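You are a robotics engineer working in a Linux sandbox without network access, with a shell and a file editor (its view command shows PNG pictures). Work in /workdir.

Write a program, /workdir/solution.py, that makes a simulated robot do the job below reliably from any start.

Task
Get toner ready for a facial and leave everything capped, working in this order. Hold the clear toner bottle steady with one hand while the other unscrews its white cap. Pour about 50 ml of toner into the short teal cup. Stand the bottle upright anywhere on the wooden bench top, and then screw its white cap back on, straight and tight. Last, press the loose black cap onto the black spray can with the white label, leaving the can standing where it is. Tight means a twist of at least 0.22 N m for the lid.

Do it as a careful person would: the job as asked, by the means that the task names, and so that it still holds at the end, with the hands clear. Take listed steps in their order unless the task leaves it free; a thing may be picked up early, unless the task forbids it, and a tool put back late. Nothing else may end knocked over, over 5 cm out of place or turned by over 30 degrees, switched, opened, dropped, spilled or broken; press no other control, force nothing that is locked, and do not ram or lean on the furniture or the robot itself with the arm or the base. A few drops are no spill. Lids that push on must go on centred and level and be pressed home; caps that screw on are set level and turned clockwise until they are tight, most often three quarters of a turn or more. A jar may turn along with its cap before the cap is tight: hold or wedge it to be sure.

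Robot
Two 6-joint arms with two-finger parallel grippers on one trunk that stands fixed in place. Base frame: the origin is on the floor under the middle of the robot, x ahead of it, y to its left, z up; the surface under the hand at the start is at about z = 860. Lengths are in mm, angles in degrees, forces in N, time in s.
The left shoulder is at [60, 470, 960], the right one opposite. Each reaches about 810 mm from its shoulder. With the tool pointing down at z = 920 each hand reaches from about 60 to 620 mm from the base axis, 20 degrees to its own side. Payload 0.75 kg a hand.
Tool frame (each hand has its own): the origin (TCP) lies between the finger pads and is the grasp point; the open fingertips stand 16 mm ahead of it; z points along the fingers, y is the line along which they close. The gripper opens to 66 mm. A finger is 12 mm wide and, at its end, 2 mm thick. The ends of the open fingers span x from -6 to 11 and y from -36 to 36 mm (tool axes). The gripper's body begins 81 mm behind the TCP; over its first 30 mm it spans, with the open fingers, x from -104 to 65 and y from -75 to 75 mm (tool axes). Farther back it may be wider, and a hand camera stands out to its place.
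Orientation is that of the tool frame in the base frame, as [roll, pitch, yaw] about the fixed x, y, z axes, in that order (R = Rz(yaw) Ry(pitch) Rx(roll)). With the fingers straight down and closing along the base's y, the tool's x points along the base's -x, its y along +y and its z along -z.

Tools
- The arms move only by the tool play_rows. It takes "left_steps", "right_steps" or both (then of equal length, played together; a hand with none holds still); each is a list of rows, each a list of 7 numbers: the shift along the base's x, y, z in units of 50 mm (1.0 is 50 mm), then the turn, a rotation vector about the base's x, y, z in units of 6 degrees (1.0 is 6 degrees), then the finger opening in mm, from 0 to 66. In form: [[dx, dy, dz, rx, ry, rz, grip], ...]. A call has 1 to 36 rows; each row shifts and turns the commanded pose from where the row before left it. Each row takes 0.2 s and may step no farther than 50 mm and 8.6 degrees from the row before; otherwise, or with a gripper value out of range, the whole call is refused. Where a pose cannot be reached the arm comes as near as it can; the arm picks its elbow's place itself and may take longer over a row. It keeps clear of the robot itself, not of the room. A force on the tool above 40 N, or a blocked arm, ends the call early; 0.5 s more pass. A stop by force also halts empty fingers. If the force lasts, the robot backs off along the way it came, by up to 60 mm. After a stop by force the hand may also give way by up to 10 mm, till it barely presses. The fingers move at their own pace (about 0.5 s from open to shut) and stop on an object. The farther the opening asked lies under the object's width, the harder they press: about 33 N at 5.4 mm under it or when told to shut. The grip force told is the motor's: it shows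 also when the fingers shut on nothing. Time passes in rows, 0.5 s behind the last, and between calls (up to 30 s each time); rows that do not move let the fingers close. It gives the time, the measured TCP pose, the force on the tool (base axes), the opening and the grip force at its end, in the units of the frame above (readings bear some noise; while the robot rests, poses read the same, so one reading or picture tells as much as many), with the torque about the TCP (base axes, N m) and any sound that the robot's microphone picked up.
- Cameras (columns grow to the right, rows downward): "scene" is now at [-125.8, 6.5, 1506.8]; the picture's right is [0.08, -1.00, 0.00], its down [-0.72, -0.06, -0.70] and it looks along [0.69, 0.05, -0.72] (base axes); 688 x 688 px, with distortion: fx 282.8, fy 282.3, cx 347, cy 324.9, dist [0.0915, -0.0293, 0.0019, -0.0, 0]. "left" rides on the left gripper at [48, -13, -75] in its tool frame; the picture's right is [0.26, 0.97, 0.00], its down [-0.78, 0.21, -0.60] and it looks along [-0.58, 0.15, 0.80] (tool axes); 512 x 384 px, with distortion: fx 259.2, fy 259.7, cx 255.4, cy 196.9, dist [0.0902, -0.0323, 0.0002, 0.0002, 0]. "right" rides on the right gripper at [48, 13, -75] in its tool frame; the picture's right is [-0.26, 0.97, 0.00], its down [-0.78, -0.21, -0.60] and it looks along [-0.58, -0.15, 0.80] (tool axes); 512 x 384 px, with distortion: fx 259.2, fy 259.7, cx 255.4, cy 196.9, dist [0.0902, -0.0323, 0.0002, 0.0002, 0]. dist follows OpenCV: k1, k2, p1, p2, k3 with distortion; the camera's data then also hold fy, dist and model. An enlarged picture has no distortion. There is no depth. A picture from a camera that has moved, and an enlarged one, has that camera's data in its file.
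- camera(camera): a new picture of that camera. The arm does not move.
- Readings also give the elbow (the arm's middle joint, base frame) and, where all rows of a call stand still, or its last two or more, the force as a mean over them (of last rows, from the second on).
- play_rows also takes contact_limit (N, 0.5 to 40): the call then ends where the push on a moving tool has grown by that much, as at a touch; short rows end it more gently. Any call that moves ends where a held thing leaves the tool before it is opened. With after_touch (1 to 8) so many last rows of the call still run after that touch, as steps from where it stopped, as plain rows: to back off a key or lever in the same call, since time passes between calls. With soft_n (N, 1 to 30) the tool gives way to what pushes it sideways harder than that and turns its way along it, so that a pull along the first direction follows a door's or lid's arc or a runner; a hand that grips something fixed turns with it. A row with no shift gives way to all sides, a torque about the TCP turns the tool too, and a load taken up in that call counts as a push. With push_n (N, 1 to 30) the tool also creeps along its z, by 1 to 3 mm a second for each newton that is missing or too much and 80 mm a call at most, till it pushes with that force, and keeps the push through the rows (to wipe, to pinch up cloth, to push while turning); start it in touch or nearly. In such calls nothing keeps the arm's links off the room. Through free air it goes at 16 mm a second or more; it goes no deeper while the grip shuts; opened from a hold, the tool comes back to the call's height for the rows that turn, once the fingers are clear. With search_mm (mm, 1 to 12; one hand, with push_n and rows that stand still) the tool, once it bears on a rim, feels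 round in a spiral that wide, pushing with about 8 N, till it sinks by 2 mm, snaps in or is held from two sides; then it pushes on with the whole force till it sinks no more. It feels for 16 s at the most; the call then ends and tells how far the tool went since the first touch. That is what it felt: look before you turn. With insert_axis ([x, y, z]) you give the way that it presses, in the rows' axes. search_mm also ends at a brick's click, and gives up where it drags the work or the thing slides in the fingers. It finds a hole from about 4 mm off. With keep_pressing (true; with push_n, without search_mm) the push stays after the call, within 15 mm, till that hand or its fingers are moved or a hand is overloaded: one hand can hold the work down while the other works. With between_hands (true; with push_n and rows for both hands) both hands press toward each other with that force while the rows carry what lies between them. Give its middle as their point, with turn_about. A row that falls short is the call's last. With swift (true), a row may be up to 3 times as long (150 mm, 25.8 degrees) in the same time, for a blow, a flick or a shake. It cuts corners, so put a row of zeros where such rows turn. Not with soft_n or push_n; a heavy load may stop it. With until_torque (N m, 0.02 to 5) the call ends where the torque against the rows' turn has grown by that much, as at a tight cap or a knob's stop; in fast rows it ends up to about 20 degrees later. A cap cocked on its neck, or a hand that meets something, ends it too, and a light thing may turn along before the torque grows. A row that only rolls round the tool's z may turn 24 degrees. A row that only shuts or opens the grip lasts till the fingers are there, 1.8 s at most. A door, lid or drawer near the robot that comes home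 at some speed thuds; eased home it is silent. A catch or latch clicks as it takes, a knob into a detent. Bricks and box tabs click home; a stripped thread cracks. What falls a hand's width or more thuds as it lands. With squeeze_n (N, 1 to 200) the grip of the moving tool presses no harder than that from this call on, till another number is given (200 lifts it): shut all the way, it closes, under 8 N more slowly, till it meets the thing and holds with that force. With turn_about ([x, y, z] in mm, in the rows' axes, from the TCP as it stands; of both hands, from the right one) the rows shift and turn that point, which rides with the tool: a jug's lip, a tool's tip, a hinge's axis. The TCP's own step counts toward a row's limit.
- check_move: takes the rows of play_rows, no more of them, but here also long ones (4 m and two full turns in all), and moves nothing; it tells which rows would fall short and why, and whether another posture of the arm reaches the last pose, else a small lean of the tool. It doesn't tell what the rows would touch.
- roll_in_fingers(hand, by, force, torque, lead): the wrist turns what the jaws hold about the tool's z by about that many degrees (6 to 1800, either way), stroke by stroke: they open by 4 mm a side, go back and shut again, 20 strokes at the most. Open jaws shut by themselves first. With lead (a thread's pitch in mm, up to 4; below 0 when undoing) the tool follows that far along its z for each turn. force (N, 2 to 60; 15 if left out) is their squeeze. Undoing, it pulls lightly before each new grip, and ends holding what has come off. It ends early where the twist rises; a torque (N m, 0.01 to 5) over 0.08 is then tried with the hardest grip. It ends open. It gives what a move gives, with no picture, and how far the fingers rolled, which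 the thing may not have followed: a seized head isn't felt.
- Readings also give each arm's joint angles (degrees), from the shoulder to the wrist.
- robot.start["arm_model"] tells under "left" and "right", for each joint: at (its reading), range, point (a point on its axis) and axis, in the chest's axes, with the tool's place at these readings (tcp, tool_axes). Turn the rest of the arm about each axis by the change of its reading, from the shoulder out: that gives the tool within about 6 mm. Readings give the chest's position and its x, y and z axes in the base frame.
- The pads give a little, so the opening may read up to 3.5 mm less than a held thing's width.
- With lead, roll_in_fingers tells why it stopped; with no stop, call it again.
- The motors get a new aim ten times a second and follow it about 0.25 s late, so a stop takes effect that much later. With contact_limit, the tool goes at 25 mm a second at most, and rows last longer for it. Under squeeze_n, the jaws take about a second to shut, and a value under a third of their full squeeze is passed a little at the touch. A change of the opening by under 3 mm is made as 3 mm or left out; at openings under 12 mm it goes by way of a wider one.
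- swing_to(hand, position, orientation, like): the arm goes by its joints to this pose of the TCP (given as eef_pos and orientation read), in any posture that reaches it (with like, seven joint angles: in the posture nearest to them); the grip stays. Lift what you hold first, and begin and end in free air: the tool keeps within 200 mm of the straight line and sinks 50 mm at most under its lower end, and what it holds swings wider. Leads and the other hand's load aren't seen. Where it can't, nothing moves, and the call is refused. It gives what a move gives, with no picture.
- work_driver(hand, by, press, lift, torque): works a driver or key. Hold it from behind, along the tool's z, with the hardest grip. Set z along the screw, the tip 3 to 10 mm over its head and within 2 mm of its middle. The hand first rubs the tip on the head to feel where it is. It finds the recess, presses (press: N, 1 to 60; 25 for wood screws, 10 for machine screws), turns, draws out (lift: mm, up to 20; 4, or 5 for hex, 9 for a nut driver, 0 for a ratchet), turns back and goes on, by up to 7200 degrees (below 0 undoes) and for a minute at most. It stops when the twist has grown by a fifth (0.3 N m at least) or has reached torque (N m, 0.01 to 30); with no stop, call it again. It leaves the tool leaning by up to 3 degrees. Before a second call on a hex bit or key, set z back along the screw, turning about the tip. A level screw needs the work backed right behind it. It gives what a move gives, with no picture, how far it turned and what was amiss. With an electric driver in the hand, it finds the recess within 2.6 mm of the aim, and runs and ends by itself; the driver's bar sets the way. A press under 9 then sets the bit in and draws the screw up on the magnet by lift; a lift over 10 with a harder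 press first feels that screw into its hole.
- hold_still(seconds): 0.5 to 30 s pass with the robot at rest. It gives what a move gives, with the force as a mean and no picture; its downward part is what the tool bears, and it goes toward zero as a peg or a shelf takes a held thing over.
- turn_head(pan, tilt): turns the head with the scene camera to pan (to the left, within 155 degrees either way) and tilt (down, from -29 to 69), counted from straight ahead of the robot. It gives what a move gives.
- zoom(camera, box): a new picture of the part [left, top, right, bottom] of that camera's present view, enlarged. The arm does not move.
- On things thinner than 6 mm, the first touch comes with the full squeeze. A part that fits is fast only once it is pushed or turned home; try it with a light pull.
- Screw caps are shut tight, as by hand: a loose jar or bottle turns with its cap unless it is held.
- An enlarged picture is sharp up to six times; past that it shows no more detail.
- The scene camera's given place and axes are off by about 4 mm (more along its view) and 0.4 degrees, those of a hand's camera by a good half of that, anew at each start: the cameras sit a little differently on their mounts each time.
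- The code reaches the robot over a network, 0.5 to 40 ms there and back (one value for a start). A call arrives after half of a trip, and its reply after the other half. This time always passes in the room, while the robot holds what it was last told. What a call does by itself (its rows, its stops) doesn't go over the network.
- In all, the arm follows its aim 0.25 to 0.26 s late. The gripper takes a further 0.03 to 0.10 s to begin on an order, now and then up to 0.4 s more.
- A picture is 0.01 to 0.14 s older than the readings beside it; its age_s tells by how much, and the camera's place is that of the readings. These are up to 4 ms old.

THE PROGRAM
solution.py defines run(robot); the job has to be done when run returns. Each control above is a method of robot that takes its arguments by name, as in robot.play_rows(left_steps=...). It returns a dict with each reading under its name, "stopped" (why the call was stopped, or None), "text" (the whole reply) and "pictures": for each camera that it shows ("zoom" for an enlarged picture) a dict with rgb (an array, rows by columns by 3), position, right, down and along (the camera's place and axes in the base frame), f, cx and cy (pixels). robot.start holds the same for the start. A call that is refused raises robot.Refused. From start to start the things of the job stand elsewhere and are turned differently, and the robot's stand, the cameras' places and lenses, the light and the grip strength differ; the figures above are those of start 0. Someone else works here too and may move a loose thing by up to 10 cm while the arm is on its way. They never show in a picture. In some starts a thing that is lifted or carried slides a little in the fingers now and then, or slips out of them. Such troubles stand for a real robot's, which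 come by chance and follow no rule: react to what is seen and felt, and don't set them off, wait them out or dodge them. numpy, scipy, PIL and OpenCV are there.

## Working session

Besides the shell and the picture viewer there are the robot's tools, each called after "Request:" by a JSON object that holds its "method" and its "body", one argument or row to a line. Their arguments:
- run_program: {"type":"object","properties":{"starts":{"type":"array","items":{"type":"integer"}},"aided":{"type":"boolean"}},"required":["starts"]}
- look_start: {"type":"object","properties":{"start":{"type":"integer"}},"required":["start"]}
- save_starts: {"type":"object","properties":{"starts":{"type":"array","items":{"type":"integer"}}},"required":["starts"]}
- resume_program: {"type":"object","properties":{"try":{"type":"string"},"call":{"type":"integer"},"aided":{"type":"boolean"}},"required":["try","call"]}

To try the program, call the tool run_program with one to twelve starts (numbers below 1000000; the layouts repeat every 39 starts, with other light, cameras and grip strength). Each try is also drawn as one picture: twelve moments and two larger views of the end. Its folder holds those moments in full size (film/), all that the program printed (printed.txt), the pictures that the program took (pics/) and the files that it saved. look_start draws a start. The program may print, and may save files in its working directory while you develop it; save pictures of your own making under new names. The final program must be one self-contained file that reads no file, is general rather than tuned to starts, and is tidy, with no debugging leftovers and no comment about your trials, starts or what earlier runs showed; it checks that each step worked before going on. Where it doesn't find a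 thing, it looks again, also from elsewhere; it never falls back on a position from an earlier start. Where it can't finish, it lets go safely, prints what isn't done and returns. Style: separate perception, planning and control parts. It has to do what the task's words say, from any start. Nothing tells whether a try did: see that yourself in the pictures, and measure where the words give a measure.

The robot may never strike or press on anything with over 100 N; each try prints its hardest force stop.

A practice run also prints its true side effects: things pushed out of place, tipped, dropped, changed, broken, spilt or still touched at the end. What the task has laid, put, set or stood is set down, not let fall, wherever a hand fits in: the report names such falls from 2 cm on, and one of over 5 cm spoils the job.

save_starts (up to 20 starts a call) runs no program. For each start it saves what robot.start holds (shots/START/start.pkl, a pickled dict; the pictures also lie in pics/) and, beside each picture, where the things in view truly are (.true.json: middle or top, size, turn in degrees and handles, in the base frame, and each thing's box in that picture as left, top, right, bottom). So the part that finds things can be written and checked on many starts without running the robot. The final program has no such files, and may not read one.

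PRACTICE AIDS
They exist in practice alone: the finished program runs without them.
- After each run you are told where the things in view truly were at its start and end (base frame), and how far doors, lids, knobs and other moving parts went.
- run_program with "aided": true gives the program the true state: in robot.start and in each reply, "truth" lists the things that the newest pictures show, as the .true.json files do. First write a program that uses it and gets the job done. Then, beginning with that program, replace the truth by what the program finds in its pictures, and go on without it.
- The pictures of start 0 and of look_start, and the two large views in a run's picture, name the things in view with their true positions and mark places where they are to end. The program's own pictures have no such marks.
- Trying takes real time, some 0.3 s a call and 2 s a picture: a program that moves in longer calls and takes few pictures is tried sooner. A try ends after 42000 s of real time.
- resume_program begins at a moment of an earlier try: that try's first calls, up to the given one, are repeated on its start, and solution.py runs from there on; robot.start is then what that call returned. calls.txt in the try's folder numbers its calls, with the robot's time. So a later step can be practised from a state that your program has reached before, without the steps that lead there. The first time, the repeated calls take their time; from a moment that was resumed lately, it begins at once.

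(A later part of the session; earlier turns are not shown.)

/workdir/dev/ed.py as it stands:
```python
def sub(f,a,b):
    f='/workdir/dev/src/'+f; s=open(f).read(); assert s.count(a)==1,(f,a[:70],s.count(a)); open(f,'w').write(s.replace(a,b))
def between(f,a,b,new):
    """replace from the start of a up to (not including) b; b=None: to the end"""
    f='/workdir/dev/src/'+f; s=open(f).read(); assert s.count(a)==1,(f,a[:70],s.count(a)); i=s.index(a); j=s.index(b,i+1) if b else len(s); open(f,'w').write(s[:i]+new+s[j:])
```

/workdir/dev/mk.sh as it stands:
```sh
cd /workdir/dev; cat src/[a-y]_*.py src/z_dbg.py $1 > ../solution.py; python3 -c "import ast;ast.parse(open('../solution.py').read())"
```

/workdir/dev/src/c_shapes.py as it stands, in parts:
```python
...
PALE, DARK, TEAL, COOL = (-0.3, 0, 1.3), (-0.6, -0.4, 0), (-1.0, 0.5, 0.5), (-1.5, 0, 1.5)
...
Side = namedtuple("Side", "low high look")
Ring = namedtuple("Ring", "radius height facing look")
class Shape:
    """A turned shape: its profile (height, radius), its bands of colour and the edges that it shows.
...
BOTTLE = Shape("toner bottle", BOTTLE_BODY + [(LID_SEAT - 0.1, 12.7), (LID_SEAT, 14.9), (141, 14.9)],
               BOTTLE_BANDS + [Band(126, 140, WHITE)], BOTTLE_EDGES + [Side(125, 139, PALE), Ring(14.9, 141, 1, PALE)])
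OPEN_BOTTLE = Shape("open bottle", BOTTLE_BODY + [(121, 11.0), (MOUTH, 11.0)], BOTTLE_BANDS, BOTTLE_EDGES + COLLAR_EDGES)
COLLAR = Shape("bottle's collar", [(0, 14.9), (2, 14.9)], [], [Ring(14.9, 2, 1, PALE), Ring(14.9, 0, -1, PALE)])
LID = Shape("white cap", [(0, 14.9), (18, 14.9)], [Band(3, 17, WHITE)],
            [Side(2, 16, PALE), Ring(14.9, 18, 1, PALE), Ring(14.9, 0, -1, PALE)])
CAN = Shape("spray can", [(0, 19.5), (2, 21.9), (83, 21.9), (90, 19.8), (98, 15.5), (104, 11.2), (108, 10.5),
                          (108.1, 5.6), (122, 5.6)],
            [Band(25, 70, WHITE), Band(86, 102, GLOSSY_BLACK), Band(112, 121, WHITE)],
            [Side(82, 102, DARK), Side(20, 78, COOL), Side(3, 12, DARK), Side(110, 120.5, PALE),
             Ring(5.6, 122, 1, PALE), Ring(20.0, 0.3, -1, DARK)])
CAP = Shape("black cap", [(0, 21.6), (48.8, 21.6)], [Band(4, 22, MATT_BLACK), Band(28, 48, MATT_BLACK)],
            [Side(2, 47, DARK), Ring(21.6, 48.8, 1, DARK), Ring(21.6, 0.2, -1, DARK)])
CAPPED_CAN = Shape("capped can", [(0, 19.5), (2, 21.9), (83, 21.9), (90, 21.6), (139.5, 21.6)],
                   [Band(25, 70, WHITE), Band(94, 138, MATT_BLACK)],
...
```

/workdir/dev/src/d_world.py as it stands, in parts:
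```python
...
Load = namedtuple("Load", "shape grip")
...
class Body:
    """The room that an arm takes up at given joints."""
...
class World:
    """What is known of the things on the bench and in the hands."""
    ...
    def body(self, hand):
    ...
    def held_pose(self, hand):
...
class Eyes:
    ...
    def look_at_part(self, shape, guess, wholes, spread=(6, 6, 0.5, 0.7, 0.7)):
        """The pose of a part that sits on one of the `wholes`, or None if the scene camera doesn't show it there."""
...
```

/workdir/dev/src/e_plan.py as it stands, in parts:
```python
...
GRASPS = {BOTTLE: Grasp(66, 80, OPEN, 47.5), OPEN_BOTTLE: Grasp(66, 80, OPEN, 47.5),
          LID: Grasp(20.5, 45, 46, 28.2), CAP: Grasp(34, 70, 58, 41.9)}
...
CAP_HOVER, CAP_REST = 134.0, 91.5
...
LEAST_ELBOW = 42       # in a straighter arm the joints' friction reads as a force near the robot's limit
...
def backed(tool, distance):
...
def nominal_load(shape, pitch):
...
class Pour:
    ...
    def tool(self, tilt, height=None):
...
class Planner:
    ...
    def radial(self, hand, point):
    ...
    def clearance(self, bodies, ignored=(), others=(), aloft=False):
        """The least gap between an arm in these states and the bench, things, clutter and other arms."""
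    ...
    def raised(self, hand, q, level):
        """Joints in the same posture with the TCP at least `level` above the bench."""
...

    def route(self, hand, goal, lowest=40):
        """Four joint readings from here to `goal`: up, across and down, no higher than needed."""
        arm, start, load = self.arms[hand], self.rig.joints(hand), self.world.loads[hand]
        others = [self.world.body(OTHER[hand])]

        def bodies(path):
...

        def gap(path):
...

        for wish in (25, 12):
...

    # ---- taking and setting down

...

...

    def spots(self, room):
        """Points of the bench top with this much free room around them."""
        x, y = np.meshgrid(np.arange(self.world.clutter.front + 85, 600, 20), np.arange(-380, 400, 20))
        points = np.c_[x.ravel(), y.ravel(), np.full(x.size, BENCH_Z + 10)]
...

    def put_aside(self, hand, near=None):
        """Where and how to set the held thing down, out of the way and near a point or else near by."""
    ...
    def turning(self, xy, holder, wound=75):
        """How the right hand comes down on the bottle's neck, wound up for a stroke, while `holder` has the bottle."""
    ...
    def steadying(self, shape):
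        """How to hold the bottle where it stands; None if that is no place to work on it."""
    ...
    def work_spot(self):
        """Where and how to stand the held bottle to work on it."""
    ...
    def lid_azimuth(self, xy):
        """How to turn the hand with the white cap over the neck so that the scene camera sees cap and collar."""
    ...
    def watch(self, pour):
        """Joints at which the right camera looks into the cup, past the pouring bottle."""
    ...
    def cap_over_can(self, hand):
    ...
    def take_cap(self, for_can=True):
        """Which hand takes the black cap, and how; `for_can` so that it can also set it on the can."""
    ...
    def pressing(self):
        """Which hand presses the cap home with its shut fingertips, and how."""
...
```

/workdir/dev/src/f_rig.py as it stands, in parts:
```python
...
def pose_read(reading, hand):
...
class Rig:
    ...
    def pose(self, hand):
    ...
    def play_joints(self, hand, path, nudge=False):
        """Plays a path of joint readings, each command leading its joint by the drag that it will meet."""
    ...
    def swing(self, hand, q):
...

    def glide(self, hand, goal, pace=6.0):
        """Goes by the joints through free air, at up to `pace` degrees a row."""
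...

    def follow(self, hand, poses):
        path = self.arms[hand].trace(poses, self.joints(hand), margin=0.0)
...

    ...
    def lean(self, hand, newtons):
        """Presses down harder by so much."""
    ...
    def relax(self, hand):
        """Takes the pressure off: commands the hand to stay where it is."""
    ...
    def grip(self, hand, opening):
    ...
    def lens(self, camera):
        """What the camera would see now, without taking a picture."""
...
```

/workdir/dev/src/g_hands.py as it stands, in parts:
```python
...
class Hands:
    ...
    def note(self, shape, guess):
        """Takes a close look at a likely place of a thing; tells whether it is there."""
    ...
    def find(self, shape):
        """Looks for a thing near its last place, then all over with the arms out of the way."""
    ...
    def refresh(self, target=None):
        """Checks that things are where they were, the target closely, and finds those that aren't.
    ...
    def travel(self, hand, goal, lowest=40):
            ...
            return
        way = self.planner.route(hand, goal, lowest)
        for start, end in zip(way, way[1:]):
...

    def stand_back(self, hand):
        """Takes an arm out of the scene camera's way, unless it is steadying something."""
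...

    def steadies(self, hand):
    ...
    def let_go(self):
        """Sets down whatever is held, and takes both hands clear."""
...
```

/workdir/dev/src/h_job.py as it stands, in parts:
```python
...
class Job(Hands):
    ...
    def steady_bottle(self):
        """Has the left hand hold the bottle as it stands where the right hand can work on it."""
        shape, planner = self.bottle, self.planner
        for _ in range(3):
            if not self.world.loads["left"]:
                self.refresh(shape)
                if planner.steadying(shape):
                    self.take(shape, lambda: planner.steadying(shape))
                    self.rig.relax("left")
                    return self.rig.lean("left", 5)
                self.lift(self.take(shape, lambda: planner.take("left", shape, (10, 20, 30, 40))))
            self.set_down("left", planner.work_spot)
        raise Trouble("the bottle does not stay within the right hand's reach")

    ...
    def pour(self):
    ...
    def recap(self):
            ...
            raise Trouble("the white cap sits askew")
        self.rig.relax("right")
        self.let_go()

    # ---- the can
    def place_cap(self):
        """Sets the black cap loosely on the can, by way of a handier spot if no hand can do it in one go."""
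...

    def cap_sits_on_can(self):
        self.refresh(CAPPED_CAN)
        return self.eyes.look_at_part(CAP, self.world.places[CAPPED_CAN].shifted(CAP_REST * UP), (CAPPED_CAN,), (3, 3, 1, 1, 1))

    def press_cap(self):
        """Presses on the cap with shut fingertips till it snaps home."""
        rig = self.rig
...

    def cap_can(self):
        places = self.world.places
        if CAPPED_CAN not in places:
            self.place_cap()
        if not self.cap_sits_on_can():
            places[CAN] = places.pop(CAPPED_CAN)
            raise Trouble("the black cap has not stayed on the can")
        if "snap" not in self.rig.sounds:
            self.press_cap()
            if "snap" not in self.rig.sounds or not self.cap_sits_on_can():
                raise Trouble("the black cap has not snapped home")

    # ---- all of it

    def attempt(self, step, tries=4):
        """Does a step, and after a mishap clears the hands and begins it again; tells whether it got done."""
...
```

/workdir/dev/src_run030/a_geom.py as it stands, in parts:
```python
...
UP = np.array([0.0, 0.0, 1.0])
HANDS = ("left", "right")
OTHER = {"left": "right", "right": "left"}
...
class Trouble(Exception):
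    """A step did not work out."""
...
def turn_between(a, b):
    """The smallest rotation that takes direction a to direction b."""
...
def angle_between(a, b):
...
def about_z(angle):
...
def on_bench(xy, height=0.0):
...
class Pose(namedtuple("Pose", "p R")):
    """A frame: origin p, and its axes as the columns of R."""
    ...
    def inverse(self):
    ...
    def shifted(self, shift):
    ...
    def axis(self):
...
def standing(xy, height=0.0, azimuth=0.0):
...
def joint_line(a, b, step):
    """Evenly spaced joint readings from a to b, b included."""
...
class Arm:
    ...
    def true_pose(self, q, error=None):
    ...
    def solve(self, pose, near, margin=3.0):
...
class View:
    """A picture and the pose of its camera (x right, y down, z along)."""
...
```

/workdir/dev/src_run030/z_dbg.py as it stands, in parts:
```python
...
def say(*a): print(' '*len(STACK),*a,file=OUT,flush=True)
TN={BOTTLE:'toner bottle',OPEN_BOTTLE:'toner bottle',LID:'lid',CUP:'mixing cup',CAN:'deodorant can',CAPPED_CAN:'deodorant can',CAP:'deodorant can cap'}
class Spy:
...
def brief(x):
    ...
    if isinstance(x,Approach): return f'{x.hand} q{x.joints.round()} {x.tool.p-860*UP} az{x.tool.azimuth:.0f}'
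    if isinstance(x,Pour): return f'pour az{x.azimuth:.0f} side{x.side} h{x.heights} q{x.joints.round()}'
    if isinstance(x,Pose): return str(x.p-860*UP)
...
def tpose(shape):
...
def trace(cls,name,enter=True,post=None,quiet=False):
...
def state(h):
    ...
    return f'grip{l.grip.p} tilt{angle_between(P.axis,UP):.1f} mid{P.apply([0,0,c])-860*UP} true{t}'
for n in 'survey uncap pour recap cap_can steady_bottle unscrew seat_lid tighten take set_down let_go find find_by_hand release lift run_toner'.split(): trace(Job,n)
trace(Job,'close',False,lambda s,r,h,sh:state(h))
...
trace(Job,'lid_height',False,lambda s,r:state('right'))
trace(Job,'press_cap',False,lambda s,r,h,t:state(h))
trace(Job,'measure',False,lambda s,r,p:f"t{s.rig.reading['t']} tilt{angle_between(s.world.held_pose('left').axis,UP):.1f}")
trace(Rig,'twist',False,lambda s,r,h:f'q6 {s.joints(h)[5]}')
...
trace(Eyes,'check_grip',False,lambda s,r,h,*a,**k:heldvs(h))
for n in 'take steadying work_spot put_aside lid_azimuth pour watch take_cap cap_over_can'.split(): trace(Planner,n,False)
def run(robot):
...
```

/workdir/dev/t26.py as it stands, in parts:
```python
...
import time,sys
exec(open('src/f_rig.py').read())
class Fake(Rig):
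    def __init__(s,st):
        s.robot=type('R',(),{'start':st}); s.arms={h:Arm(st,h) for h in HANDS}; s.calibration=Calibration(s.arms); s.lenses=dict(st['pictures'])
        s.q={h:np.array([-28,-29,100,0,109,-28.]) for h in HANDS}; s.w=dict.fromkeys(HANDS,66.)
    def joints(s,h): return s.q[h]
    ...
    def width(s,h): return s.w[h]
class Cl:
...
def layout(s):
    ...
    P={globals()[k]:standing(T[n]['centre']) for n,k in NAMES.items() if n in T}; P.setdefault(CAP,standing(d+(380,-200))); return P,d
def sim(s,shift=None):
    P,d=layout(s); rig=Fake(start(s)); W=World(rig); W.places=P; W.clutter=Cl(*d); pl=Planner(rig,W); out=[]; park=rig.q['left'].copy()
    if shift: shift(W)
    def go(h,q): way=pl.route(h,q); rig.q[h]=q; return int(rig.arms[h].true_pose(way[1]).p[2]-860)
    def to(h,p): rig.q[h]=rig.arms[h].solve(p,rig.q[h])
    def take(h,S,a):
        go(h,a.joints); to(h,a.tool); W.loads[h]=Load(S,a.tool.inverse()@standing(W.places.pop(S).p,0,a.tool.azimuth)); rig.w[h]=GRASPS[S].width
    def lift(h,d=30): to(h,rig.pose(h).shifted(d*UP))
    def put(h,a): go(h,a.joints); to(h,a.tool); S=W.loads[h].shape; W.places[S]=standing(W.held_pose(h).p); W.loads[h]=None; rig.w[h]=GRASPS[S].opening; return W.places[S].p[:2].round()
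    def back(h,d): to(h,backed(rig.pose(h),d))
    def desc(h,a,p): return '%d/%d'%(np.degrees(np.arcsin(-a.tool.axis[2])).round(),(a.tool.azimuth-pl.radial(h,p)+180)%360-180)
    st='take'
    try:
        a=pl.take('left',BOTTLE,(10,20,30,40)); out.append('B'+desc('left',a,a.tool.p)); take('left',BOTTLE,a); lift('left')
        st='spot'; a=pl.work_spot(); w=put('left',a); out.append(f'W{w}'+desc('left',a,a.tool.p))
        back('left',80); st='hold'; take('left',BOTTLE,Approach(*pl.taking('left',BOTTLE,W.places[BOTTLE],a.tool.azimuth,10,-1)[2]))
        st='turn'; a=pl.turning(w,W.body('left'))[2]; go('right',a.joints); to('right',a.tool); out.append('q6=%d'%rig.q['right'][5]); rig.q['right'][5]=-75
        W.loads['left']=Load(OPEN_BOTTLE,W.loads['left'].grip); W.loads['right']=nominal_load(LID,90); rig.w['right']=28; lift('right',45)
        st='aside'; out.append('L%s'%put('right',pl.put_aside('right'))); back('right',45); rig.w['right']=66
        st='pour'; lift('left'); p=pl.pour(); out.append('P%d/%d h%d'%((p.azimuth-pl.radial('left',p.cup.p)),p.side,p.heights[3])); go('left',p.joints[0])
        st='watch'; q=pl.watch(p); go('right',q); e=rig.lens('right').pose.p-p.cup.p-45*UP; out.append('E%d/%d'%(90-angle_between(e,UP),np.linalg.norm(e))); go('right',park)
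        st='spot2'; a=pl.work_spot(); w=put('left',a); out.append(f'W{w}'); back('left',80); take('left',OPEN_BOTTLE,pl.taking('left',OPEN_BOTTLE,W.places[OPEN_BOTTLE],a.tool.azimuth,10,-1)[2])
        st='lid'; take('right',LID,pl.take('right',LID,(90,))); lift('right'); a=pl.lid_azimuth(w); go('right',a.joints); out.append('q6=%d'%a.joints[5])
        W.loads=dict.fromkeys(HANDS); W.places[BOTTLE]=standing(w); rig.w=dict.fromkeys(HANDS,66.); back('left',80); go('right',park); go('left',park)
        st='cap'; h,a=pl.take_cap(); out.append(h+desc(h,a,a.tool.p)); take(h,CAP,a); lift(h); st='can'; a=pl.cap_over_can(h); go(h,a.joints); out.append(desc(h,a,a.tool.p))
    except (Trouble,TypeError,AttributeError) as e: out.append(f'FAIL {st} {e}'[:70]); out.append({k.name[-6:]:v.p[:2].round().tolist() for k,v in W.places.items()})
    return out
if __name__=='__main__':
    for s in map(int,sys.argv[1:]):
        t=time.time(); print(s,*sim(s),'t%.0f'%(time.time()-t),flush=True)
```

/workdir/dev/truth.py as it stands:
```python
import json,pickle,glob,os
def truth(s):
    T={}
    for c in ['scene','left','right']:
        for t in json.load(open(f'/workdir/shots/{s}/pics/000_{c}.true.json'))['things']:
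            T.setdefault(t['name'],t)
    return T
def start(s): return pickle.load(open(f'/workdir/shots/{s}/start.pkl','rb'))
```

```bash
cd /workdir/dev; python3 - <<'EOF'
from ed import *
f='h_job.py'
sub(f,'''        shape, planner = self.bottle, self.planner
        for _ in range(3):
''','''        shape, planner = self.bottle, self.planner
        if self.steadies("left"):
            return
        for _ in range(3):
''')
sub(f,'''                    return self.rig.lean("left", 5)
''','''                    self.rig.lean("left", 5)
                    return
''')
sub(f,'''        self.rig.relax("right")
        self.let_go()
''','''        self.rig.relax("right")
''')
between(f,"    def cap_sits_on_can","    def press_cap",'''    def cap_sits_on_can(self):
        places = self.world.places
        found = self.note(CAPPED_CAN, places[CAPPED_CAN]) or self.find(CAPPED_CAN)
        return found and self.eyes.look_at_part(SEATED_CAP, places[CAPPED_CAN].shifted(CAP_REST * UP), (CAPPED_CAN,), (2, 2, 1, 1, 1))

''')
between(f,"    def cap_can","    # ---- all of it",'''    def cap_can(self):
        places = self.world.places
        self.let_go()
        if CAPPED_CAN not in places:
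            self.place_cap()
        if "snap" not in self.rig.sounds:
            if not self.cap_sits_on_can():
                places[CAN] = places.pop(CAPPED_CAN)
                raise Trouble("the black cap has not stayed on the can")
            self.press_cap()
        if "snap" not in self.rig.sounds:
            raise Trouble("the black cap has not snapped home")
        self.refresh(CAPPED_CAN)

''')
sub('c_shapes.py','''CAPPED_CAN = Shape(''','''SEATED_CAP = Shape("seated cap", [(0, 21.6), (48.8, 21.6)], [], [Side(8, 47, DARK), Ring(21.6, 48.8, 1, DARK)])
CAPPED_CAN = Shape(''')
f='z_dbg.py'
sub(f,"CAP:'deodorant can cap'}","CAP:'deodorant can cap',SEATED_CAP:'deodorant can cap',COLLAR:'toner bottle'}")
sub(f,"h{x.heights}","h{np.round(x.heights).astype(int).tolist()}")
sub(f,"release lift run_toner'","release lift run_toner place_cap press_cap aim_pour start_lid'")
sub(f,"trace(Job,'press_cap',False,lambda s,r,h,t:state(h))\n","trace(Rig,'lean',False,lambda s,r,h,n:state(h))\ntrace(Job,'tighten',False)\ntrace(Eyes,'look_at_part',False,lambda s,r,sh,*a,**k:f'true{tpose(sh)}')\n")
sub(f,"take_cap cap_over_can'","take_cap cap_over_can pressing'")
s=open('t26.py').read()
i=s.index('def sim(')
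s=s[:i]+'''def sim(s,shift=None):
    P,d=layout(s); rig=Fake(start(s)); W=World(rig); W.places=P; W.clutter=Cl(*d); pl=Planner(rig,W); out=[]; park=rig.q['left'].copy(); low=[99]
    if shift: shift(W)
    def go(a,q=None):
        h,q=(a.hand,a.joints) if q is None else (a,q)
        way=pl.route(h,q); rig.q[h]=q; low[0]=min(low[0],*[w[2] for w in way]); return int(rig.arms[h].true_pose(way[1]).p[2]-860)
    def to(h,p): rig.q[h]=rig.arms[h].solve(p,rig.q[h])
    def take(S,a):
        h=a.hand; go(a); to(h,a.tool); W.loads[h]=Load(S,a.tool.inverse()@standing(W.places.pop(S).p,0,a.tool.azimuth)); rig.w[h]=GRASPS[S].width; return h
    def lift(h,d=30): to(h,rig.pose(h).shifted(d*UP))
    def put(a): h=a.hand; z=go(a); to(h,a.tool); S=W.loads[h].shape; W.places[S]=standing(W.held_pose(h).p); W.loads[h]=None; rig.w[h]=GRASPS[S].opening; return W.places[S].p[:2].round().astype(int)
    def back(h,d):
        for k in (d,60,45,25):
            q=rig.arms[h].solve(backed(rig.pose(h),k),rig.q[h])
            if q is not None: rig.q[h]=q; return
    def desc(a): return '%s%d/%d/e%d'%(a.hand[0],np.degrees(np.arcsin(-a.tool.axis[2])).round(),(a.tool.azimuth-pl.radial(a.hand,a.tool.p)+180)%360-180,a.joints[2])
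    def steady(S):
        for _ in range(2):
            if not W.loads['left']:
                a=pl.steadying(S)
                if a: return take(S,a)
                a=pl.take('left',S,(10,20,30,40)); out.append('B'+desc(a)); take(S,a); lift('left')
            out.append('W%s'%put(pl.work_spot())); back('left',80)
        raise Trouble('no steadying')
    st='steady'
    try:
        steady(BOTTLE); w=W.held_pose('left').p
        st='turn'; a=pl.turning(w,W.body('left'))[2]; go(a); to('right',a.tool); rig.q['right'][5]=-75
        W.loads['left']=Load(OPEN_BOTTLE,W.loads['left'].grip); W.loads['right']=nominal_load(LID,90); rig.w['right']=28; lift('right',45)
        st='aside'; out.append('L%s'%put(pl.put_aside('right'))); back('right',45); go('right',park)
        st='pour'; lift('left'); p=pl.pour(); out.append('P%d/%d h%d z%d'%((p.azimuth-pl.radial('left',p.cup.p)),p.side,p.heights[4],go(p)))
        st='watch'; q=pl.watch(p); go('right',q); e=rig.lens('right').pose.p-p.cup.p-69*UP; out.append('E%d/%d'%(90-angle_between(e,UP),np.linalg.norm(e))); go('right',park)
        st='steady2'; steady(OPEN_BOTTLE); w=W.held_pose('left').p
        st='lid'; take(LID,pl.take('right',LID,(90,))); lift('right'); a=pl.lid_azimuth(w); go(a); out.append('e%d'%a.joints[2])
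        W.loads=dict.fromkeys(HANDS); W.places[BOTTLE]=standing(w); rig.w=dict.fromkeys(HANDS,66.); back('left',80); go('right',park); go('left',park)
        st='cap'; a=pl.take_cap()
        if a is None:
            st='relay'; h=take(CAP,pl.take_cap(False)); lift(h); out.append('RELAY%s'%put(pl.put_aside(h,on_bench([380,W.places[CAN].p[1]])))); back(h,70); go(h,park); a=pl.take_cap()
        out.append(desc(a)); h=take(CAP,a); lift(h); st='can'; a=pl.cap_over_can(h); go(a); out.append(desc(a))
        W.loads[h]=None; W.places[CAPPED_CAN]=W.places.pop(CAN); to(h,a.tool); back(h,70); go(h,park); st='press'; a=pl.pressing(); go(a); out.append(desc(a))
    except (Trouble,TypeError,AttributeError) as e: out.append(f'FAIL {st} {e}'[:70]); out.append({k.name[-6:]:v.p[:2].round().tolist() for k,v in W.places.items()})
    return out+['low%d'%low[0]]
if __name__=='__main__':
    for s in map(int,sys.argv[1:]):
        t=time.time(); print(s,*sim(s),'t%.0f'%(time.time()-t),flush=True)
'''
s=s.replace("s.lenses=dict(st['pictures'])","s.pictures=st['pictures']; s.mounts={h:pose_read(st,h).inverse()@View(s.pictures[h]).given for h in HANDS}")
open('t26.py','w').write(s)
EOF
sh mk.sh e0.py; export OMP_NUM_THREADS=1; (timeout 550 python3 t26.py $(seq 0 2 38) > b0.txt 2>&1 &  timeout 550 python3 t26.py $(seq 1 2 38) > b1.txt 2>&1; wait); cat b0.txt b1.txt | sort -n | sed 's/  */ /g;s/\[ /[/g' | cut -c1-230
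```

```text
0 Bl20/0/e147 W[317 -80] L[317 -320] P0/1 h127 z159 E49/401 W[317 -80] e62 r45/30/e132 r45/0/e61 r45/0/e62 low57 t6
1 Bl20/0/e140 W[367 -100] L[367 -280] P0/1 h127 z238 E44/562 W[367 -100] e57 r60/70/e83 r60/0/e62 r60/0/e62 low52 t4
2 Bl20/0/e153 W[317 -100] L[317 -280] P0/1 h127 z200 E44/562 W[317 -100] e68 r67/50/e99 r67/0/e71 r70/0/e65 low62 t7
3 Bl10/0/e136 W[317 -60] L[317 -280] P0/1 h127 z238 E41/643 W[317 -60] e55 r60/20/e116 r60/0/e67 r60/0/e66 low54 t4
4 Bl10/40/e117 W[317 -80] L[317 -280] P0/1 h127 z200 E49/321 W[317 -80] e62 r67/40/e103 r67/-29/e52 l65/0/e66 low52 t7
5 Bl20/20/e134 W[317 -60] L[317 -280] P0/1 h127 z200 E49/401 W[317 -60] e55 r52/30/e120 r52/10/e61 l60/0/e60 low54 t5
6 Bl20/0/e158 W[367 -200] L[487 -260] P0/1 h127 z200 E41/643 W[367 -200] e80 l45/-10/e77 l45/0/e80 l60/0/e60 low49 t4
7 Bl20/0/e146 W[317 -60] L[317 -280] P0/1 h127 z160 E47/482 W[317 -80] e62 r38/30/e130 r38/-10/e60 l45/0/e64 low52 t5
8 Bl10/0/e135 W[397 -120] L[517 -220] P0/1 h127 z200 E47/482 W[397 -120] e54 r60/20/e122 r60/0/e89 r80/0/e62 low48 t4
9 Bl10/0/e130 FAIL steady 'NoneType' object has no attribute 'hand' {'al cup': [604.0, 396.0], 'ay can': [361.0, -169.0], 'ck cap': [430.0, -150.0]} low99 t0
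10 Bl20/0/e152 W[317 -80] L[317 -280] P0/1 h127 z199 E49/321 W[317 -80] e62 r60/30/e113 r60/-19/e60 l75/0/e61 low55 t5
11 Bl20/-10/e166 W[317 -60] L[317 -220] P0/1 h127 z238 E44/562 W[317 -60] e55 r38/80/e77 r38/0/e58 l60/0/e62 low54 t6
12 Bl20/0/e156 W[317 -220] L[377 -340] P-10/1 h127 z159 E44/562 W[317 -220] e93 l60/0/e78 l60/0/e92 l85/0/e60 low53 t6
13 Bl20/0/e159 W[317 -240] L[377 -360] P0/1 h127 z199 E44/562 W[317 -240] e96 r60/40/e91 r60/0/e85 r75/0/e64 low45 t6
14 Bl10/0/e129 W[367 -180] L[427 -300] P0/1 h127 z200 E49/401 W[367 -180] e77 l38/-20/e81 l38/-10/e59 l40/0/e60 low55 t5
15 Bl20/20/e142 W[367 -100] L[367 -280] P0/1 h127 z160 E47/482 W[367 -100] e57 r32/60/e100 r32/-10/e44 l40/0/e58 low44 t4
16 Bl10/0/e134 W[317 -80] L[317 -280] P0/1 h127 z159 E48/241 W[317 -80] e62 r45/30/e125 r45/0/e63 r45/0/e64 low59 t4
17 Bl20/-10/e133 W[317 -200] L[377 -320] P0/1 h127 z200 E50/481 W[317 -200] e90 r67/100/e61 r67/0/e53 l65/0/e61 low47 t7
18 Bl10/-10/e134 W[367 -200] L[427 -320] P0/1 h127 z159 E47/482 W[367 -200] e80 r67/120/e45 r67/0/e52 l70/0/e60 low45 t6
19 Bl20/-10/e167 W[317 -220] L[377 -340] P0/1 h127 z199 E44/562 W[317 -220] e93 l60/0/e78 l60/0/e79 l70/0/e65 low47 t6
20 Bl20/0/e144 W[317 -60] L[317 -220] P0/1 h127 z238 E44/562 W[317 -60] e55 r45/80/e76 r45/0/e64 l55/0/e63 low50 t6
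21 Bl20/20/e164 W[317 -220] L[377 -340] P-20/1 h127 z160 E47/482 W[317 -220] e93 l60/0/e78 l60/0/e72 l65/0/e64 low49 t6
22 Bl20/0/e166 W[317 -100] L[317 -280] P0/1 h127 z200 E50/481 W[317 -100] e68 r45/70/e96 r45/0/e64 l65/0/e64 low60 t5
23 Bl20/0/e159 W[317 -60] L[317 -280] P10/1 h127 z238 E44/562 W[317 -60] e55 r52/30/e120 r52/0/e61 r50/0/e65 low54 t4
24 Bl20/0/e158 W[367 -100] L[367 -280] P10/1 h127 z238 E44/562 W[367 -100] e57 r45/70/e87 r45/0/e62 l65/0/e66 low52 t5
25 Bl20/40/e116 W[317 -80] L[317 -320] P0/1 h127 z160 E48/241 W[317 -80] e62 r67/0/e117 r67/0/e72 r70/0/e66 low61 t4
26 Bl20/-20/e165 W[317 -200] L[377 -320] P0/1 h127 z200 E41/643 W[317 -200] e90 l60/0/e62 l60/0/e75 l70/0/e60 low49 t7
27 Bl20/50/e122 W[317 -60] L[317 -220] P0/1 h127 z200 E49/401 W[317 -60] e55 r45/80/e76 r45/0/e52 l65/0/e59 low47 t5
28 Bl20/-10/e167 W[317 -60] L[317 -280] P0/1 h127 z238 E44/562 W[317 -80] e62 r60/30/e113 r60/0/e76 r70/0/e61 low54 t4
29 Bl20/0/e155 W[317 -60] L[317 -280] P0/1 h127 z238 E44/562 W[317 -80] e62 r60/30/e113 r60/0/e74 r65/0/e66 low54 t4
30 Bl20/-10/e133 W[317 -60] L[317 -280] P0/1 h127 z238 E41/643 W[317 -60] e55 r60/20/e116 r60/0/e65 r60/0/e64 low54 t4
31 Bl20/0/e144 W[317 -200] L[377 -320] P0/1 h127 z200 E41/643 W[317 -200] e89 r67/100/e61 r67/0/e65 l75/0/e61 low55 t7
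32 Bl20/0/e163 W[317 -60] L[317 -280] P0/1 h127 z238 E41/643 W[317 -80] e62 r60/20/e116 r60/0/e84 r75/0/e64 low54 t6
33 Bl20/0/e163 W[317 -200] L[377 -320] P0/1 h127 z200 E48/241 W[317 -200] e89 r67/130/e57 r67/0/e84 r80/0/e66 low46 t6
34 Bl20/-10/e137 W[317 -60] L[357 -280] P0/1 h127 z160 E47/482 W[317 -60] e55 r67/110/e68 r67/0/e105 r90/0/e81 low54 t6
35 Bl20/0/e164 W[367 -100] L[367 -280] P0/1 h127 z238 E47/482 W[367 -100] e56 r52/70/e85 r52/0/e57 r50/0/e61 low52 t5
36 Bl20/0/e154 W[317 -80] L[317 -320] P0/1 h127 z160 E47/482 W[317 -80] e62 r67/0/e117 r67/0/e62 r65/0/e64 low57 t5
37 Bl20/0/e157 W[317 -80] L[317 -320] P0/1 h127 z238 E47/562 W[317 -80] e62 r52/30/e126 r52/0/e63 r55/0/e59 low54 t6
38 Bl10/10/e127 W[317 -120] L[317 -320] P0/1 h127 z199 E49/321 W[317 -120] e73 r67/30/e113 r67/-30/e62 r70/0/e60 low57 t6
```

```bash
cd /workdir/dev
for x in "2 411" "3 150" "5 141"; do set -- $x; echo "== $1"; python3 lv.py 30:$1 $(($2-14)) $(($2+4)) 'look|search' | cut -c1-140 | tail -9; grep -E "^ *($(($2-2))|$(($2-1))|$2)\b" ../runs/030_start$1/calls.txt | cut -c1-200; done; ls ../runs/030_start2 | head -20
```

```text
== 2
EXC set_down Stopped('the left arm stopped: stopped in row 8 (left hand): the held thing left the tool; the commanded pose is now the measur
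EXC steady_bottle Stopped('the left arm stopped: stopped in row 8 (left hand): the held thing left the tool; the commanded pose is now the m
EXC recap Stopped('the left arm stopped: stopped in row 8 (left hand): the held thing left the tool; the commanded pose is now the measured 
[411 L191 t497] let_go()
[412 L191 t498] release(left)
[415 L191 t505] recap()
[415 L191 t505] steady_bottle()
L191 steadying(open bottle) -> None
[415 L191 t505] take(open bottle,.)
409 492.2 s zoom
410 495.0 s play_rows
411 497.4 s play_rows
== 3
[144 L50 t198] release(right)
[148 L52 t202] find(white cap)
! 150 play_rows stopped in row 5 (left hand): the held thing left the tool; the commanded pose is now the measured one ['stopped in row 5 (l
EXC find Stopped('the left arm stopped: stopped in row 5 (left hand): the held thing left the tool; the commanded pose is now the measured o
EXC set_down Stopped('the left arm stopped: stopped in row 5 (left hand): the held thing left the tool; the commanded pose is now the measur
EXC uncap Stopped('the left arm stopped: stopped in row 5 (left hand): the held thing left the tool; the commanded pose is now the measured 
[150 L53 t204] let_go()
[150 L53 t204] release(right)
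[153 L53 t210] release(left)
148 202.0 s zoom
149 202.1 s zoom
150 204.4 s play_rows
== 5
L54 check_grip(left,(scene)) -> True grip[65 -1 10.6] tilt0.8 mid[316.6 -20.4 96 ] true[313 -16 96.]
[139 L55 t214] find(teal cup)
! 141 play_rows stopped in row 5 (left hand): the held thing left the tool; the commanded pose is now the measured one ['stopped in row 5 (l
EXC find Stopped('the left arm stopped: stopped in row 5 (left hand): the held thing left the tool; the commanded pose is now the measured o
EXC pour Stopped('the left arm stopped: stopped in row 5 (left hand): the held thing left the tool; the commanded pose is now the measured o
[141 L56 t217] let_go()
[142 L56 t217] release(left)
[145 L56 t225] pour()
[145 L56 t225] take(open bottle,.)
139 214.2 s zoom
140 214.5 s zoom
141 216.7 s play_rows
cal.pkl
calls.txt
dbg.txt
film
film.png
log.pkl
pics
printed.txt
solution.py
```

```bash
cd /workdir/dev; python3 lv.py 30:2 395 411 'search' | cut -c1-170 | head -14; echo; python3 lv.py 30:3 140 150 '^$' | cut -c1-170 | head -12;  echo; python3 lv.py 30:3 153 200 'twist|search' | cut -c1-170 | head -24; echo;  python3 lv.py 30:5 130 175 'twist|search' | cut -c1-170 | grep -v EXC| head -22
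```

```text
[396 L185 t476] let_go()
[398 L185 t481] recap()
[398 L185 t481] steady_bottle()
L185 steadying(open bottle) -> None
[398 L185 t481] take(open bottle,.)
L187 look(open bottle) -> [409.9 237.9 0 ] true[411 241 69.]
L187 take(left,open bottle,(10,20,30,40)) -> left q[33 -14 159 -1 -34 -3.] [409.9 237.9 66 ] az-34
L189 look(open bottle) -> [409.9 237.9 0 ] true[411 241 69.]
L189 close(left,open bottle) -> None left [411.2 236.9 65.5] F[-6.8 5.9 -0.1] w46.6 ff32.8
[406 L189 t491] lift(left)
L190 check_grip(left,(scene)) -> True grip[62.8 0.2 20.7] tilt0.4 mid[410.2 236.9 96.3] true[411 241 97.]
[408 L190 t492] set_down(left,.)
L191 work_spot() -> left q[78 33 88 81 -38 -65.] [310 -100.7 66.1] az-36
! 411 play_rows stopped in row 8 (left hand): the held thing left the tool; the commanded pose is now the measured one ['heard: thud', 'stopped in row

[144 L50 t198] release(right)
L52 look(white cap) -> [315.6 -279.7 0 ] true[317 -279 9.]
[148 L52 t202] find(white cap)
L53 search(white cap,(.),([315.6 -279.7 860 ]),140) -> None
! 150 play_rows stopped in row 5 (left hand): the held thing left the tool; the commanded pose is now the measured one ['stopped in row 5 (left hand):
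EXC find Stopped('the left arm stopped: stopped in row 5 (left hand): the held thing left the tool; the commanded pose is now the measured one')
EXC set_down Stopped('the left arm stopped: stopped in row 5 (left hand): the held thing left the tool; the commanded pose is now the measured one')
EXC uncap Stopped('the left arm stopped: stopped in row 5 (left hand): the held thing left the tool; the commanded pose is now the measured one')
[150 L53 t204] let_go()
[150 L53 t204] release(right)

[153 L53 t210] release(left)
[156 L53 t217] uncap()
[156 L53 t217] pour()
[156 L53 t217] take(open bottle,.)
L55 look(open bottle) -> [316.3 -75 0 ] true[318 -76 69.]
[158 L55 t217] find(open bottle)
L57 look(open bottle) -> [316.3 -75.1 0 ] true[318 -76 69.]
L57 take(left,open bottle,(10,20)) -> left q[64 20 126 2 -45 2.] [316.3 -75.1 66 ] az-65
L59 look(open bottle) -> [316.3 -75.1 0 ] true[318 -76 69.]
L59 close(left,open bottle) -> None left [316.1 -75.9 67.2] F[-5 13.3 4.7] w47.2 ff33.2
[166 L59 t228] lift(left)
L60 check_grip(left,(scene)) -> True grip[66.4 -1.3 16 ] tilt3.6 mid[315.8 -75.2 93.4] true[318 -77 75.]
L62 look(teal cup) -> [545.7 413.2 -0 ] true[545 415 35.]
L62 pour() -> pour az3 side1 h[157, 132, 112, 97, 92, 92] q[7 11 132 29 -44 -51.]
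L64 look(teal cup) -> [545.4 413.2 -0 ] true[545 415 35.]
L64 watch(..) -> [59.1 37.2 40.8 26.7 24.1 126.7]
L66 look(teal cup) -> [545.3 413.2 -0 ] true[545 415 35.] c0.09 0.00@tilt35.1
L68 check_grip(left,(scene,right)) -> True grip[80.6 -0.9 21.1] tilt36.2 mid[542.6 476.9 91.2] true[541 480 90.]
[182 L68 t251] run_toner(pour az3 side1 h[157, 132, 112, 97, 92, 92] q[7 11 132 29 -44 -51.],58) c0.02 0.00@tilt57.3 c0.03 0.00@tilt58.6 c0.01 0.00@tilt59.8 c0.02 0.00@ti
EXC run_toner Trouble("the toner's level is lost from view")
EXC pour Trouble("the toner's level is lost from view")

[130 L51 t205] release(right)
L53 look(white cap) -> [318.6 -280.5 0 ] true[316 -275 9.]
[136 L53 t213] pour()
[136 L53 t213] lift(left)
L54 check_grip(left,(scene)) -> True grip[65 -1 10.6] tilt0.8 mid[316.6 -20.4 96 ] true[313 -16 96.]
L55 look(teal cup) -> None true[354 326 35.]
[139 L55 t214] find(teal cup)
! 141 play_rows stopped in row 5 (left hand): the held thing left the tool; the commanded pose is now the measured one ['stopped in row 5 (left hand):
[141 L56 t217] let_go()
[142 L56 t217] release(left)
[145 L56 t225] pour()
[145 L56 t225] take(open bottle,.)
L58 look(open bottle) -> [323.6 -33.2 0 ] true[319 -28 69.]
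[147 L58 t225] find(open bottle)
L60 look(open bottle) -> [323.7 -35 0 ] true[321 -30 69.]
L60 take(left,open bottle,(10,20)) -> left q[63 16 133 -2 -47 4.] [323.7 -35 66 ] az-62
L62 look(open bottle) -> [325.8 -34.6 0 ] true[320 -30 69.]
L62 close(left,open bottle) -> None left [326.2 -35 66.5] F[-6.7 9.3 3.1] w46.5 ff32.9
[155 L62 t235] lift(left)
L63 check_grip(left,(scene)) -> True grip[65.9 -2.1 9.4] tilt1.9 mid[325.1 -33.6 94.3] true[321 -29 95.]
L64 look(teal cup) -> None true[354 326 35.]
[158 L64 t237] find(teal cup)
```

```bash
cd /workdir/dev; python3 - <<'EOF'
from ed import *
f='e_plan.py'
between(f,"    def route(self","    # ---- taking and setting",'''    def detours(self, hand, start, goal):
        """Joints at which a held thing could pass over free bench between two others, by the length of the way."""
        arm, ends = self.arms[hand], [self.arms[hand].true_pose(q) for q in (start, goal)]
        spots = self.spots(55, margin=50, step=50)
        lengths = np.array([np.linalg.norm((spots - end.p)[:, :2], axis=1) for end in ends])
        for k in np.argsort(lengths.sum(0) - 0.5 * lengths.min(0))[:16]:
            between = start + (goal - start) * lengths[0, k] / lengths[:, k].sum()
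            pose = arm.true_pose(between)
            axes = about_z(self.radial(hand, spots[k]) - self.radial(hand, pose.p)) @ pose.R
            q = arm.solve(Pose(np.r_[spots[k, :2], (ends[0].p[2] + ends[1].p[2]) / 2], axes), between)
            if q is not None and q[4] * start[4] > 0 and q[2] > LEAST_ELBOW + 4 and np.abs(q - between)[3:].max() < 50:
                yield q

    def route(self, hand, goal, lowest=40):
        """Joint readings from here to `goal`: up, across and down, no higher than needed.

        A held thing is kept low and nearly upright, and goes round other things rather than over them.
        """
        arm, start, load = self.arms[hand], self.rig.joints(hand), self.world.loads[hand]
        others = [self.world.body(OTHER[hand])]

        def gap(*way):
            path = [way[0]] + [q for a, b in zip(way, way[1:]) for q in joint_line(a, b, 2.5)]
            bodies = [Body(arm, q, self.rig.width(hand), load) for q in path]
            if load and max(angle_between((body.tool @ load.grip).axis, UP) for body in bodies) > 40:
                return -np.inf
            return self.clearance(bodies, (), others, aloft=True)

        for wish in (20, 10):
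            first, last = min(wish, gap(start) - 4), min(wish, gap(goal) - 4)
            across = 50 if start[4] * goal[4] < 0 else wish
            for level in range(lowest, 441, 30):
                up, down = self.raised(hand, start, level), self.raised(hand, goal, level)
                if min(gap(up), gap(down)) < across or gap(start, up) < first or gap(down, goal) < last:
                    continue
                for via in [[]] + [[q] for q in (self.detours(hand, up, down) if load and level < 200 else ())]:
                    if gap(up, *via, down) >= across:
                        return [start, up, *via, down, goal]
        raise Trouble(f"there is no clear way for the {hand} hand")

''')
sub(f,'''    def spots(self, room):
        """Points of the bench top with this much free room around them."""
        x, y = np.meshgrid(np.arange(self.world.clutter.front + 85, 600, 20), np.arange(-380, 400, 20))''','''    def spots(self, room, margin=85, step=20):
        """Points of the bench top, `margin` or more from its edge, with this much free room around them."""
        x, y = np.meshgrid(np.arange(self.world.clutter.front + margin, 600, step), np.arange(-380, 400, step))''')
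s=open('t26.py').read()
s=s.replace("return int(rig.arms[h].true_pose(way[1]).p[2]-860)","""path=[q for a,b in zip(way,way[1:]) for q in joint_line(a,b,3)]; l=W.loads[h]
        if l and l.shape.radius==25: P=[rig.arms[h].true_pose(q)@l.grip for q in path]; out.append('<z%d t%d%s>'%(max(p.p[2] for p in P)-860,max(angle_between(p.axis,UP) for p in P),'v'*(len(way)>4)))
        return 0""").replace("h%d z%d'%((p.azimuth-pl.radial('left',p.cup.p)),p.side,p.heights[4],go(p)))","h%d/%d'%((p.azimuth-pl.radial('left',p.cup.p)),p.side,p.heights[0],p.heights[4])); go(p)")
open('t26.py','w').write(s)
EOF
cat > r26.sh <<'EOF'
export OMP_NUM_THREADS=1; (timeout 570 python3 t26.py $(seq 0 2 38) > b0.txt 2>&1 &  timeout 570 python3 t26.py $(seq 1 2 38) > b1.txt 2>&1; wait); cat b0.txt b1.txt | sort -n | sed 's/  */ /g;s/\[ /[/g' > b.txt
EOF
sh r26.sh; while read l; do echo "$l" | grep -oE "^[0-9]+|<[^>]*>|h[0-9]+/[0-9]+|FAIL.*|t[0-9]+$" | tr '\n' ' '; echo; done < b.txt | cut -c1-120
```

```text
0 <z58 t7> h154/127 <z109 t2> <z109 t2> t13 
1 <z62 t8> h154/127 <z97 t1v> <z97 t1v> t11 
2 <z110 t10v> h154/127 <z229 t20> <z229 t20> t19 
3 <z30 t0> h154/127 <z99 t1v> <z99 t1v> t10 
4 <z65 t0v> h154/127 <z190 t15> <z190 t15> t16 
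5 <z37 t9v> h154/127 <z101 t3v> <z101 t3v> t10 
6 <z45 t5v> h154/127 <z105 t8v> <z105 t8v> t14 
7 <z38 t2> h154/127 <z116 t3> <z118 t3> t13 
8 <z85 t15v> h154/127 <z109 t10v> <z109 t10v> t8 
9 FAIL steady 'NoneType' object has no attribute 'hand' {'al cup': [604.0, 396.0], 'ay can': [361.0, -169.0], 'ck cap': 
10 <z170 t17> h154/127 <z191 t15> <z191 t15> t18 
11 <z59 t6> h154/127 <z103 t1v> <z103 t1v> t13 
12 <z37 t7v> h154/127 <z216 t25> <z216 t25> t20 
13 <z114 t8> h154/127 <z110 t13v> <z110 t13v> t24 
14 <z32 t2v> h154/127 <z103 t7v> <z103 t7v> t15 
15 <z103 t19> h154/127 <z123 t3> <z123 t3> t14 
16 <z30 t0> h154/127 <z104 t1> <z104 t1> t11 
17 <z157 t15> h154/127 <z110 t10v> <z110 t10v> t23 
18 <z117 t8v> h154/127 <z197 t17> <z197 t17> t19 
19 <z92 t13> h154/127 <z104 t11v> <z104 t11v> t19 
20 <z38 t2> h154/127 <z103 t1v> <z103 t1v> t13 
21 <z35 t5v> h154/127 <z236 t34> <z236 t34> t20 
22 <z49 t3> h154/127 <z106 t4v> <z106 t4v> t14 
23 <z41 t2> h154/127 <z96 t0v> <z96 t0v> t10 
24 <z34 t3v> h154/127 <z127 t0v> <z127 t0v> t12 
25 <z30 t0> h154/127 <z69 t2v> <z69 t2v> t8 
26 <z186 t24> h154/127 <z169 t9> <z169 t9> t22 
27 <z32 t4v> h154/127 <z103 t2v> <z103 t2v> t13 
28 <z42 t0> h154/127 <z99 t1v> <z104 t1v> t11 
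29 <z40 t2> h154/127 <z99 t1v> <z100 t1v> t10 
30 <z48 t5> h154/127 <z107 t2v> <z107 t2v> t10 
31 <z92 t5> h154/127 <z106 t9v> <z106 t9v> t22 
32 <z44 t2> h154/127 <z99 t1v> <z100 t1v> t11 
33 <z192 t16> h154/127 <z218 t19> <z218 t19> t15 
34 <z31 t0> h154/127 <z112 t2> <z112 t2> t10 
35 <z73 t8> h154/127 <z100 t1v> <z100 t1v> t10 
36 <z60 t7> h154/127 <z103 t1> <z103 t1> t10 
37 <z61 t7> h154/127 <z97 t1v> <z97 t1v> t11 
38 <z100 t0v> h154/127 <z103 t6v> <z103 t6v> t15 
```

```bash
cd /workdir/dev; python3 - <<'EOF'
from ed import *
f='e_plan.py'
between(f,"    def detours(self","    # ---- taking and setting",'''    def carry(self, hand, start, via, goal):
        """Joints that take a held thing upright along straight lines, by way of a point over the bench; or None."""
        arm, axis = self.arms[hand], self.world.loads[hand].grip.axis
        first, last = arm.true_pose(start).p, arm.true_pose(goal).p
        corners = np.array([first, [via[0], via[1], (first[2] + last[2]) / 2], last])
        marks = np.r_[0, np.cumsum(np.linalg.norm(np.diff(corners, axis=0), axis=1) + 1e-3)]
        poses = []
        for share in np.linspace(0, 1, 2 + int(marks[-1] / 28 + np.abs(goal - start).max() / 25))[1:-1]:
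            point = np.array([np.interp(share * marks[-1], marks, column) for column in corners.T])
            like = arm.true_pose(start + share * (goal - start))
            axes = about_z(self.radial(hand, point) - self.radial(hand, like.p)) @ like.R
            poses.append(Pose(point, turn_between(axes @ axis, UP) @ axes))
        path = arm.trace(poses, start)
        if path is None or np.abs([start, *path][-1] - goal).max() > 30 or any(abs(q[4]) < 8 or q[2] < LEAST_ELBOW for q in path):
            return None
        return [start, *path, goal]

    def crossings(self, hand, start, goal):
        """Ways between two joint readings. A held thing is kept level, and may go round other things."""
        if self.world.loads[hand]:
            ends = np.array([self.arms[hand].true_pose(q).p for q in (start, goal)])
            spots = self.spots(55, margin=45, step=50)
            lengths = np.linalg.norm((spots - ends[:, None])[..., :2], axis=-1)
            for via in [ends.mean(0), *spots[np.argsort(lengths.sum(0) - 0.5 * lengths.min(0))[:20]]]:
                way = self.carry(hand, start, via, goal)
                if way:
                    yield way
        yield [start, goal]

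    def route(self, hand, goal, lowest=40):
        """Three ways, as joint readings, from here to `goal`: up, across and down, no higher than needed."""
        arm, start, load = self.arms[hand], self.rig.joints(hand), self.world.loads[hand]
        others = [self.world.body(OTHER[hand])]

        def gap(*way):
            path = [way[0]] + [q for a, b in zip(way, way[1:]) for q in joint_line(a, b, 3.5 if len(way) > 2 else 2.5)]
            bodies = [Body(arm, q, self.rig.width(hand), load) for q in path]
            if load and max(angle_between((body.tool @ load.grip).axis, UP) for body in bodies) > 40:
                return -np.inf
            return self.clearance(bodies, (), others, aloft=True)

        for wish in (20, 10):
            first, last = min(wish, gap(start) - 4), min(wish, gap(goal) - 4)
            least = 50 if start[4] * goal[4] < 0 else wish
            for level in range(lowest, 441, 35):
                up, down = self.raised(hand, start, level), self.raised(hand, goal, level)
                if min(gap(up), gap(down)) >= least and gap(start, up) >= first and gap(down, goal) >= last:
                    for across in self.crossings(hand, up, down):
                        if gap(*across) >= least:
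                            return [start, up], across, [down, goal]
        raise Trouble(f"there is no clear way for the {hand} hand")

''')
f='f_rig.py'
between(f,"    def glide(self","    def follow(",'''    def glide(self, hand, way, pace):
        """Goes through free air by these joint readings, at up to `pace` degrees a row."""
        start, goal = self.joints(hand), way[-1]
        if start[4] * goal[4] < 0:
            try:
                return self.swing(hand, goal)
            except self.robot.Refused:  # rows get past the straight wrist only while it is not rolled
                way = [start * [1, 1, 1, 0, 1, 0], goal * [1, 1, 1, 0, 1, 0], goal]
        self.play_joints(hand, [q for a, b in zip([start, *way], way) for q in joint_line(a, b, pace)])
        if np.abs(self.joints(hand) - goal).max() > 1.5:  # the robot's aim is not the one kept here: set it anew
            self.swing(hand, goal)

''')
f='g_hands.py'
between(f,"        way = self.planner.route(","    def stand_back",'''        for start, *way in self.planner.route(hand, goal, lowest):
            if np.abs(way[-1] - start).max() > 0.3:
                self.rig.glide(hand, way, 3.5 if self.world.loads[hand] or min(start[2], way[-1][2]) < 60 else 6.0)

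''')
s=open('t26.py').read()
s=s.replace("way=pl.route(h,q);","legs=pl.route(h,q); way=sum(legs,[]);").replace("'v'*(len(way)>4)","'j'*(len(legs[1])<3)")
open('t26.py','w').write(s)
EOF
sh r26.sh; while read l; do echo "$l" | grep -oE "^[0-9]+|<[^>]*>|FAIL.{30}|t[0-9]+$" | tr '\n' ' '; echo; done < b.txt | cut -c1-120 | paste - - 
```

```text
0 <z30 t0> <z114 t0> <z114 t0> t17 	1 <z30 t0> <z114 t0> <z114 t0> t15 
2 <z30 t0> <z114 t1> <z114 t1> t20 	3 <z30 t0> <z114 t0> <z114 t0> t15 
4 <z44 t0> <z114 t0> <z114 t0> t20 	5 <z30 t0> <z114 t1> <z114 t1> t16 
6 <z30 t0> <z114 t0> <z114 t0> t18 	7 <z30 t0> <z98 t2j> <z100 t3j> t17 
8 <z44 t0> <z114 t0> <z114 t0> t10 	9 FAIL steady 'NoneType' object has  t0 
10 <z114 t10> <z114 t0> <z114 t0> t21 	11 <z30 t0> <z114 t0> <z114 t0> t18 
12 <z30 t0> <z186 t24j> <z186 t24j> t23 	13 <z86 t7j> <z173 t12j> <z173 t12j> t28 
14 <z30 t0> <z114 t0> <z114 t0> t17 	15 <z30 t0> <z104 t3j> <z104 t3j> t18 
16 <z30 t0> <z114 t0> <z114 t0> t13 	17 <z114 t0> <z114 t0> <z114 t0> t26 
18 <z114 t0> <z235 t19j> <z235 t19j> t26 	19 <z30 t0> <z114 t0> <z114 t0> t21 
20 <z30 t0> <z114 t0> <z114 t0> t17 	21 <z30 t0> <z203 t31j> <z203 t31j> t23 
22 <z30 t0> <z114 t1> <z114 t1> t17 	23 <z30 t0> <z114 t0> <z114 t0> t14 
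24 <z30 t0> <z114 t0> <z114 t0> t16 	25 <z30 t0> <z79 t0> <z79 t0> t12 
26 <z30 t0> <z114 t0> <z114 t0> t23 	27 <z30 t0> <z114 t0> <z114 t0> t18 
28 <z30 t0> <z114 t0> <z114 t0> t15 	29 <z30 t0> <z114 t0> <z114 t0> t14 
30 <z30 t0> <z114 t0> <z114 t0> t16 	31 <z79 t0> <z160 t9j> <z160 t9j> t28 
32 <z30 t0> <z114 t0> <z114 t0> t15 	33 <z79 t0> <z114 t0> <z114 t0> t19 
34 <z30 t0> <z114 t0> <z114 t0> t17 	35 <z30 t0> <z114 t0> <z114 t0> t14 
36 <z30 t0> <z114 t0> <z114 t0> t15 	37 <z30 t0> <z114 t0> <z114 t0> t16 
38 <z30 t0> <z114 t0> <z114 t0> t17 	
```

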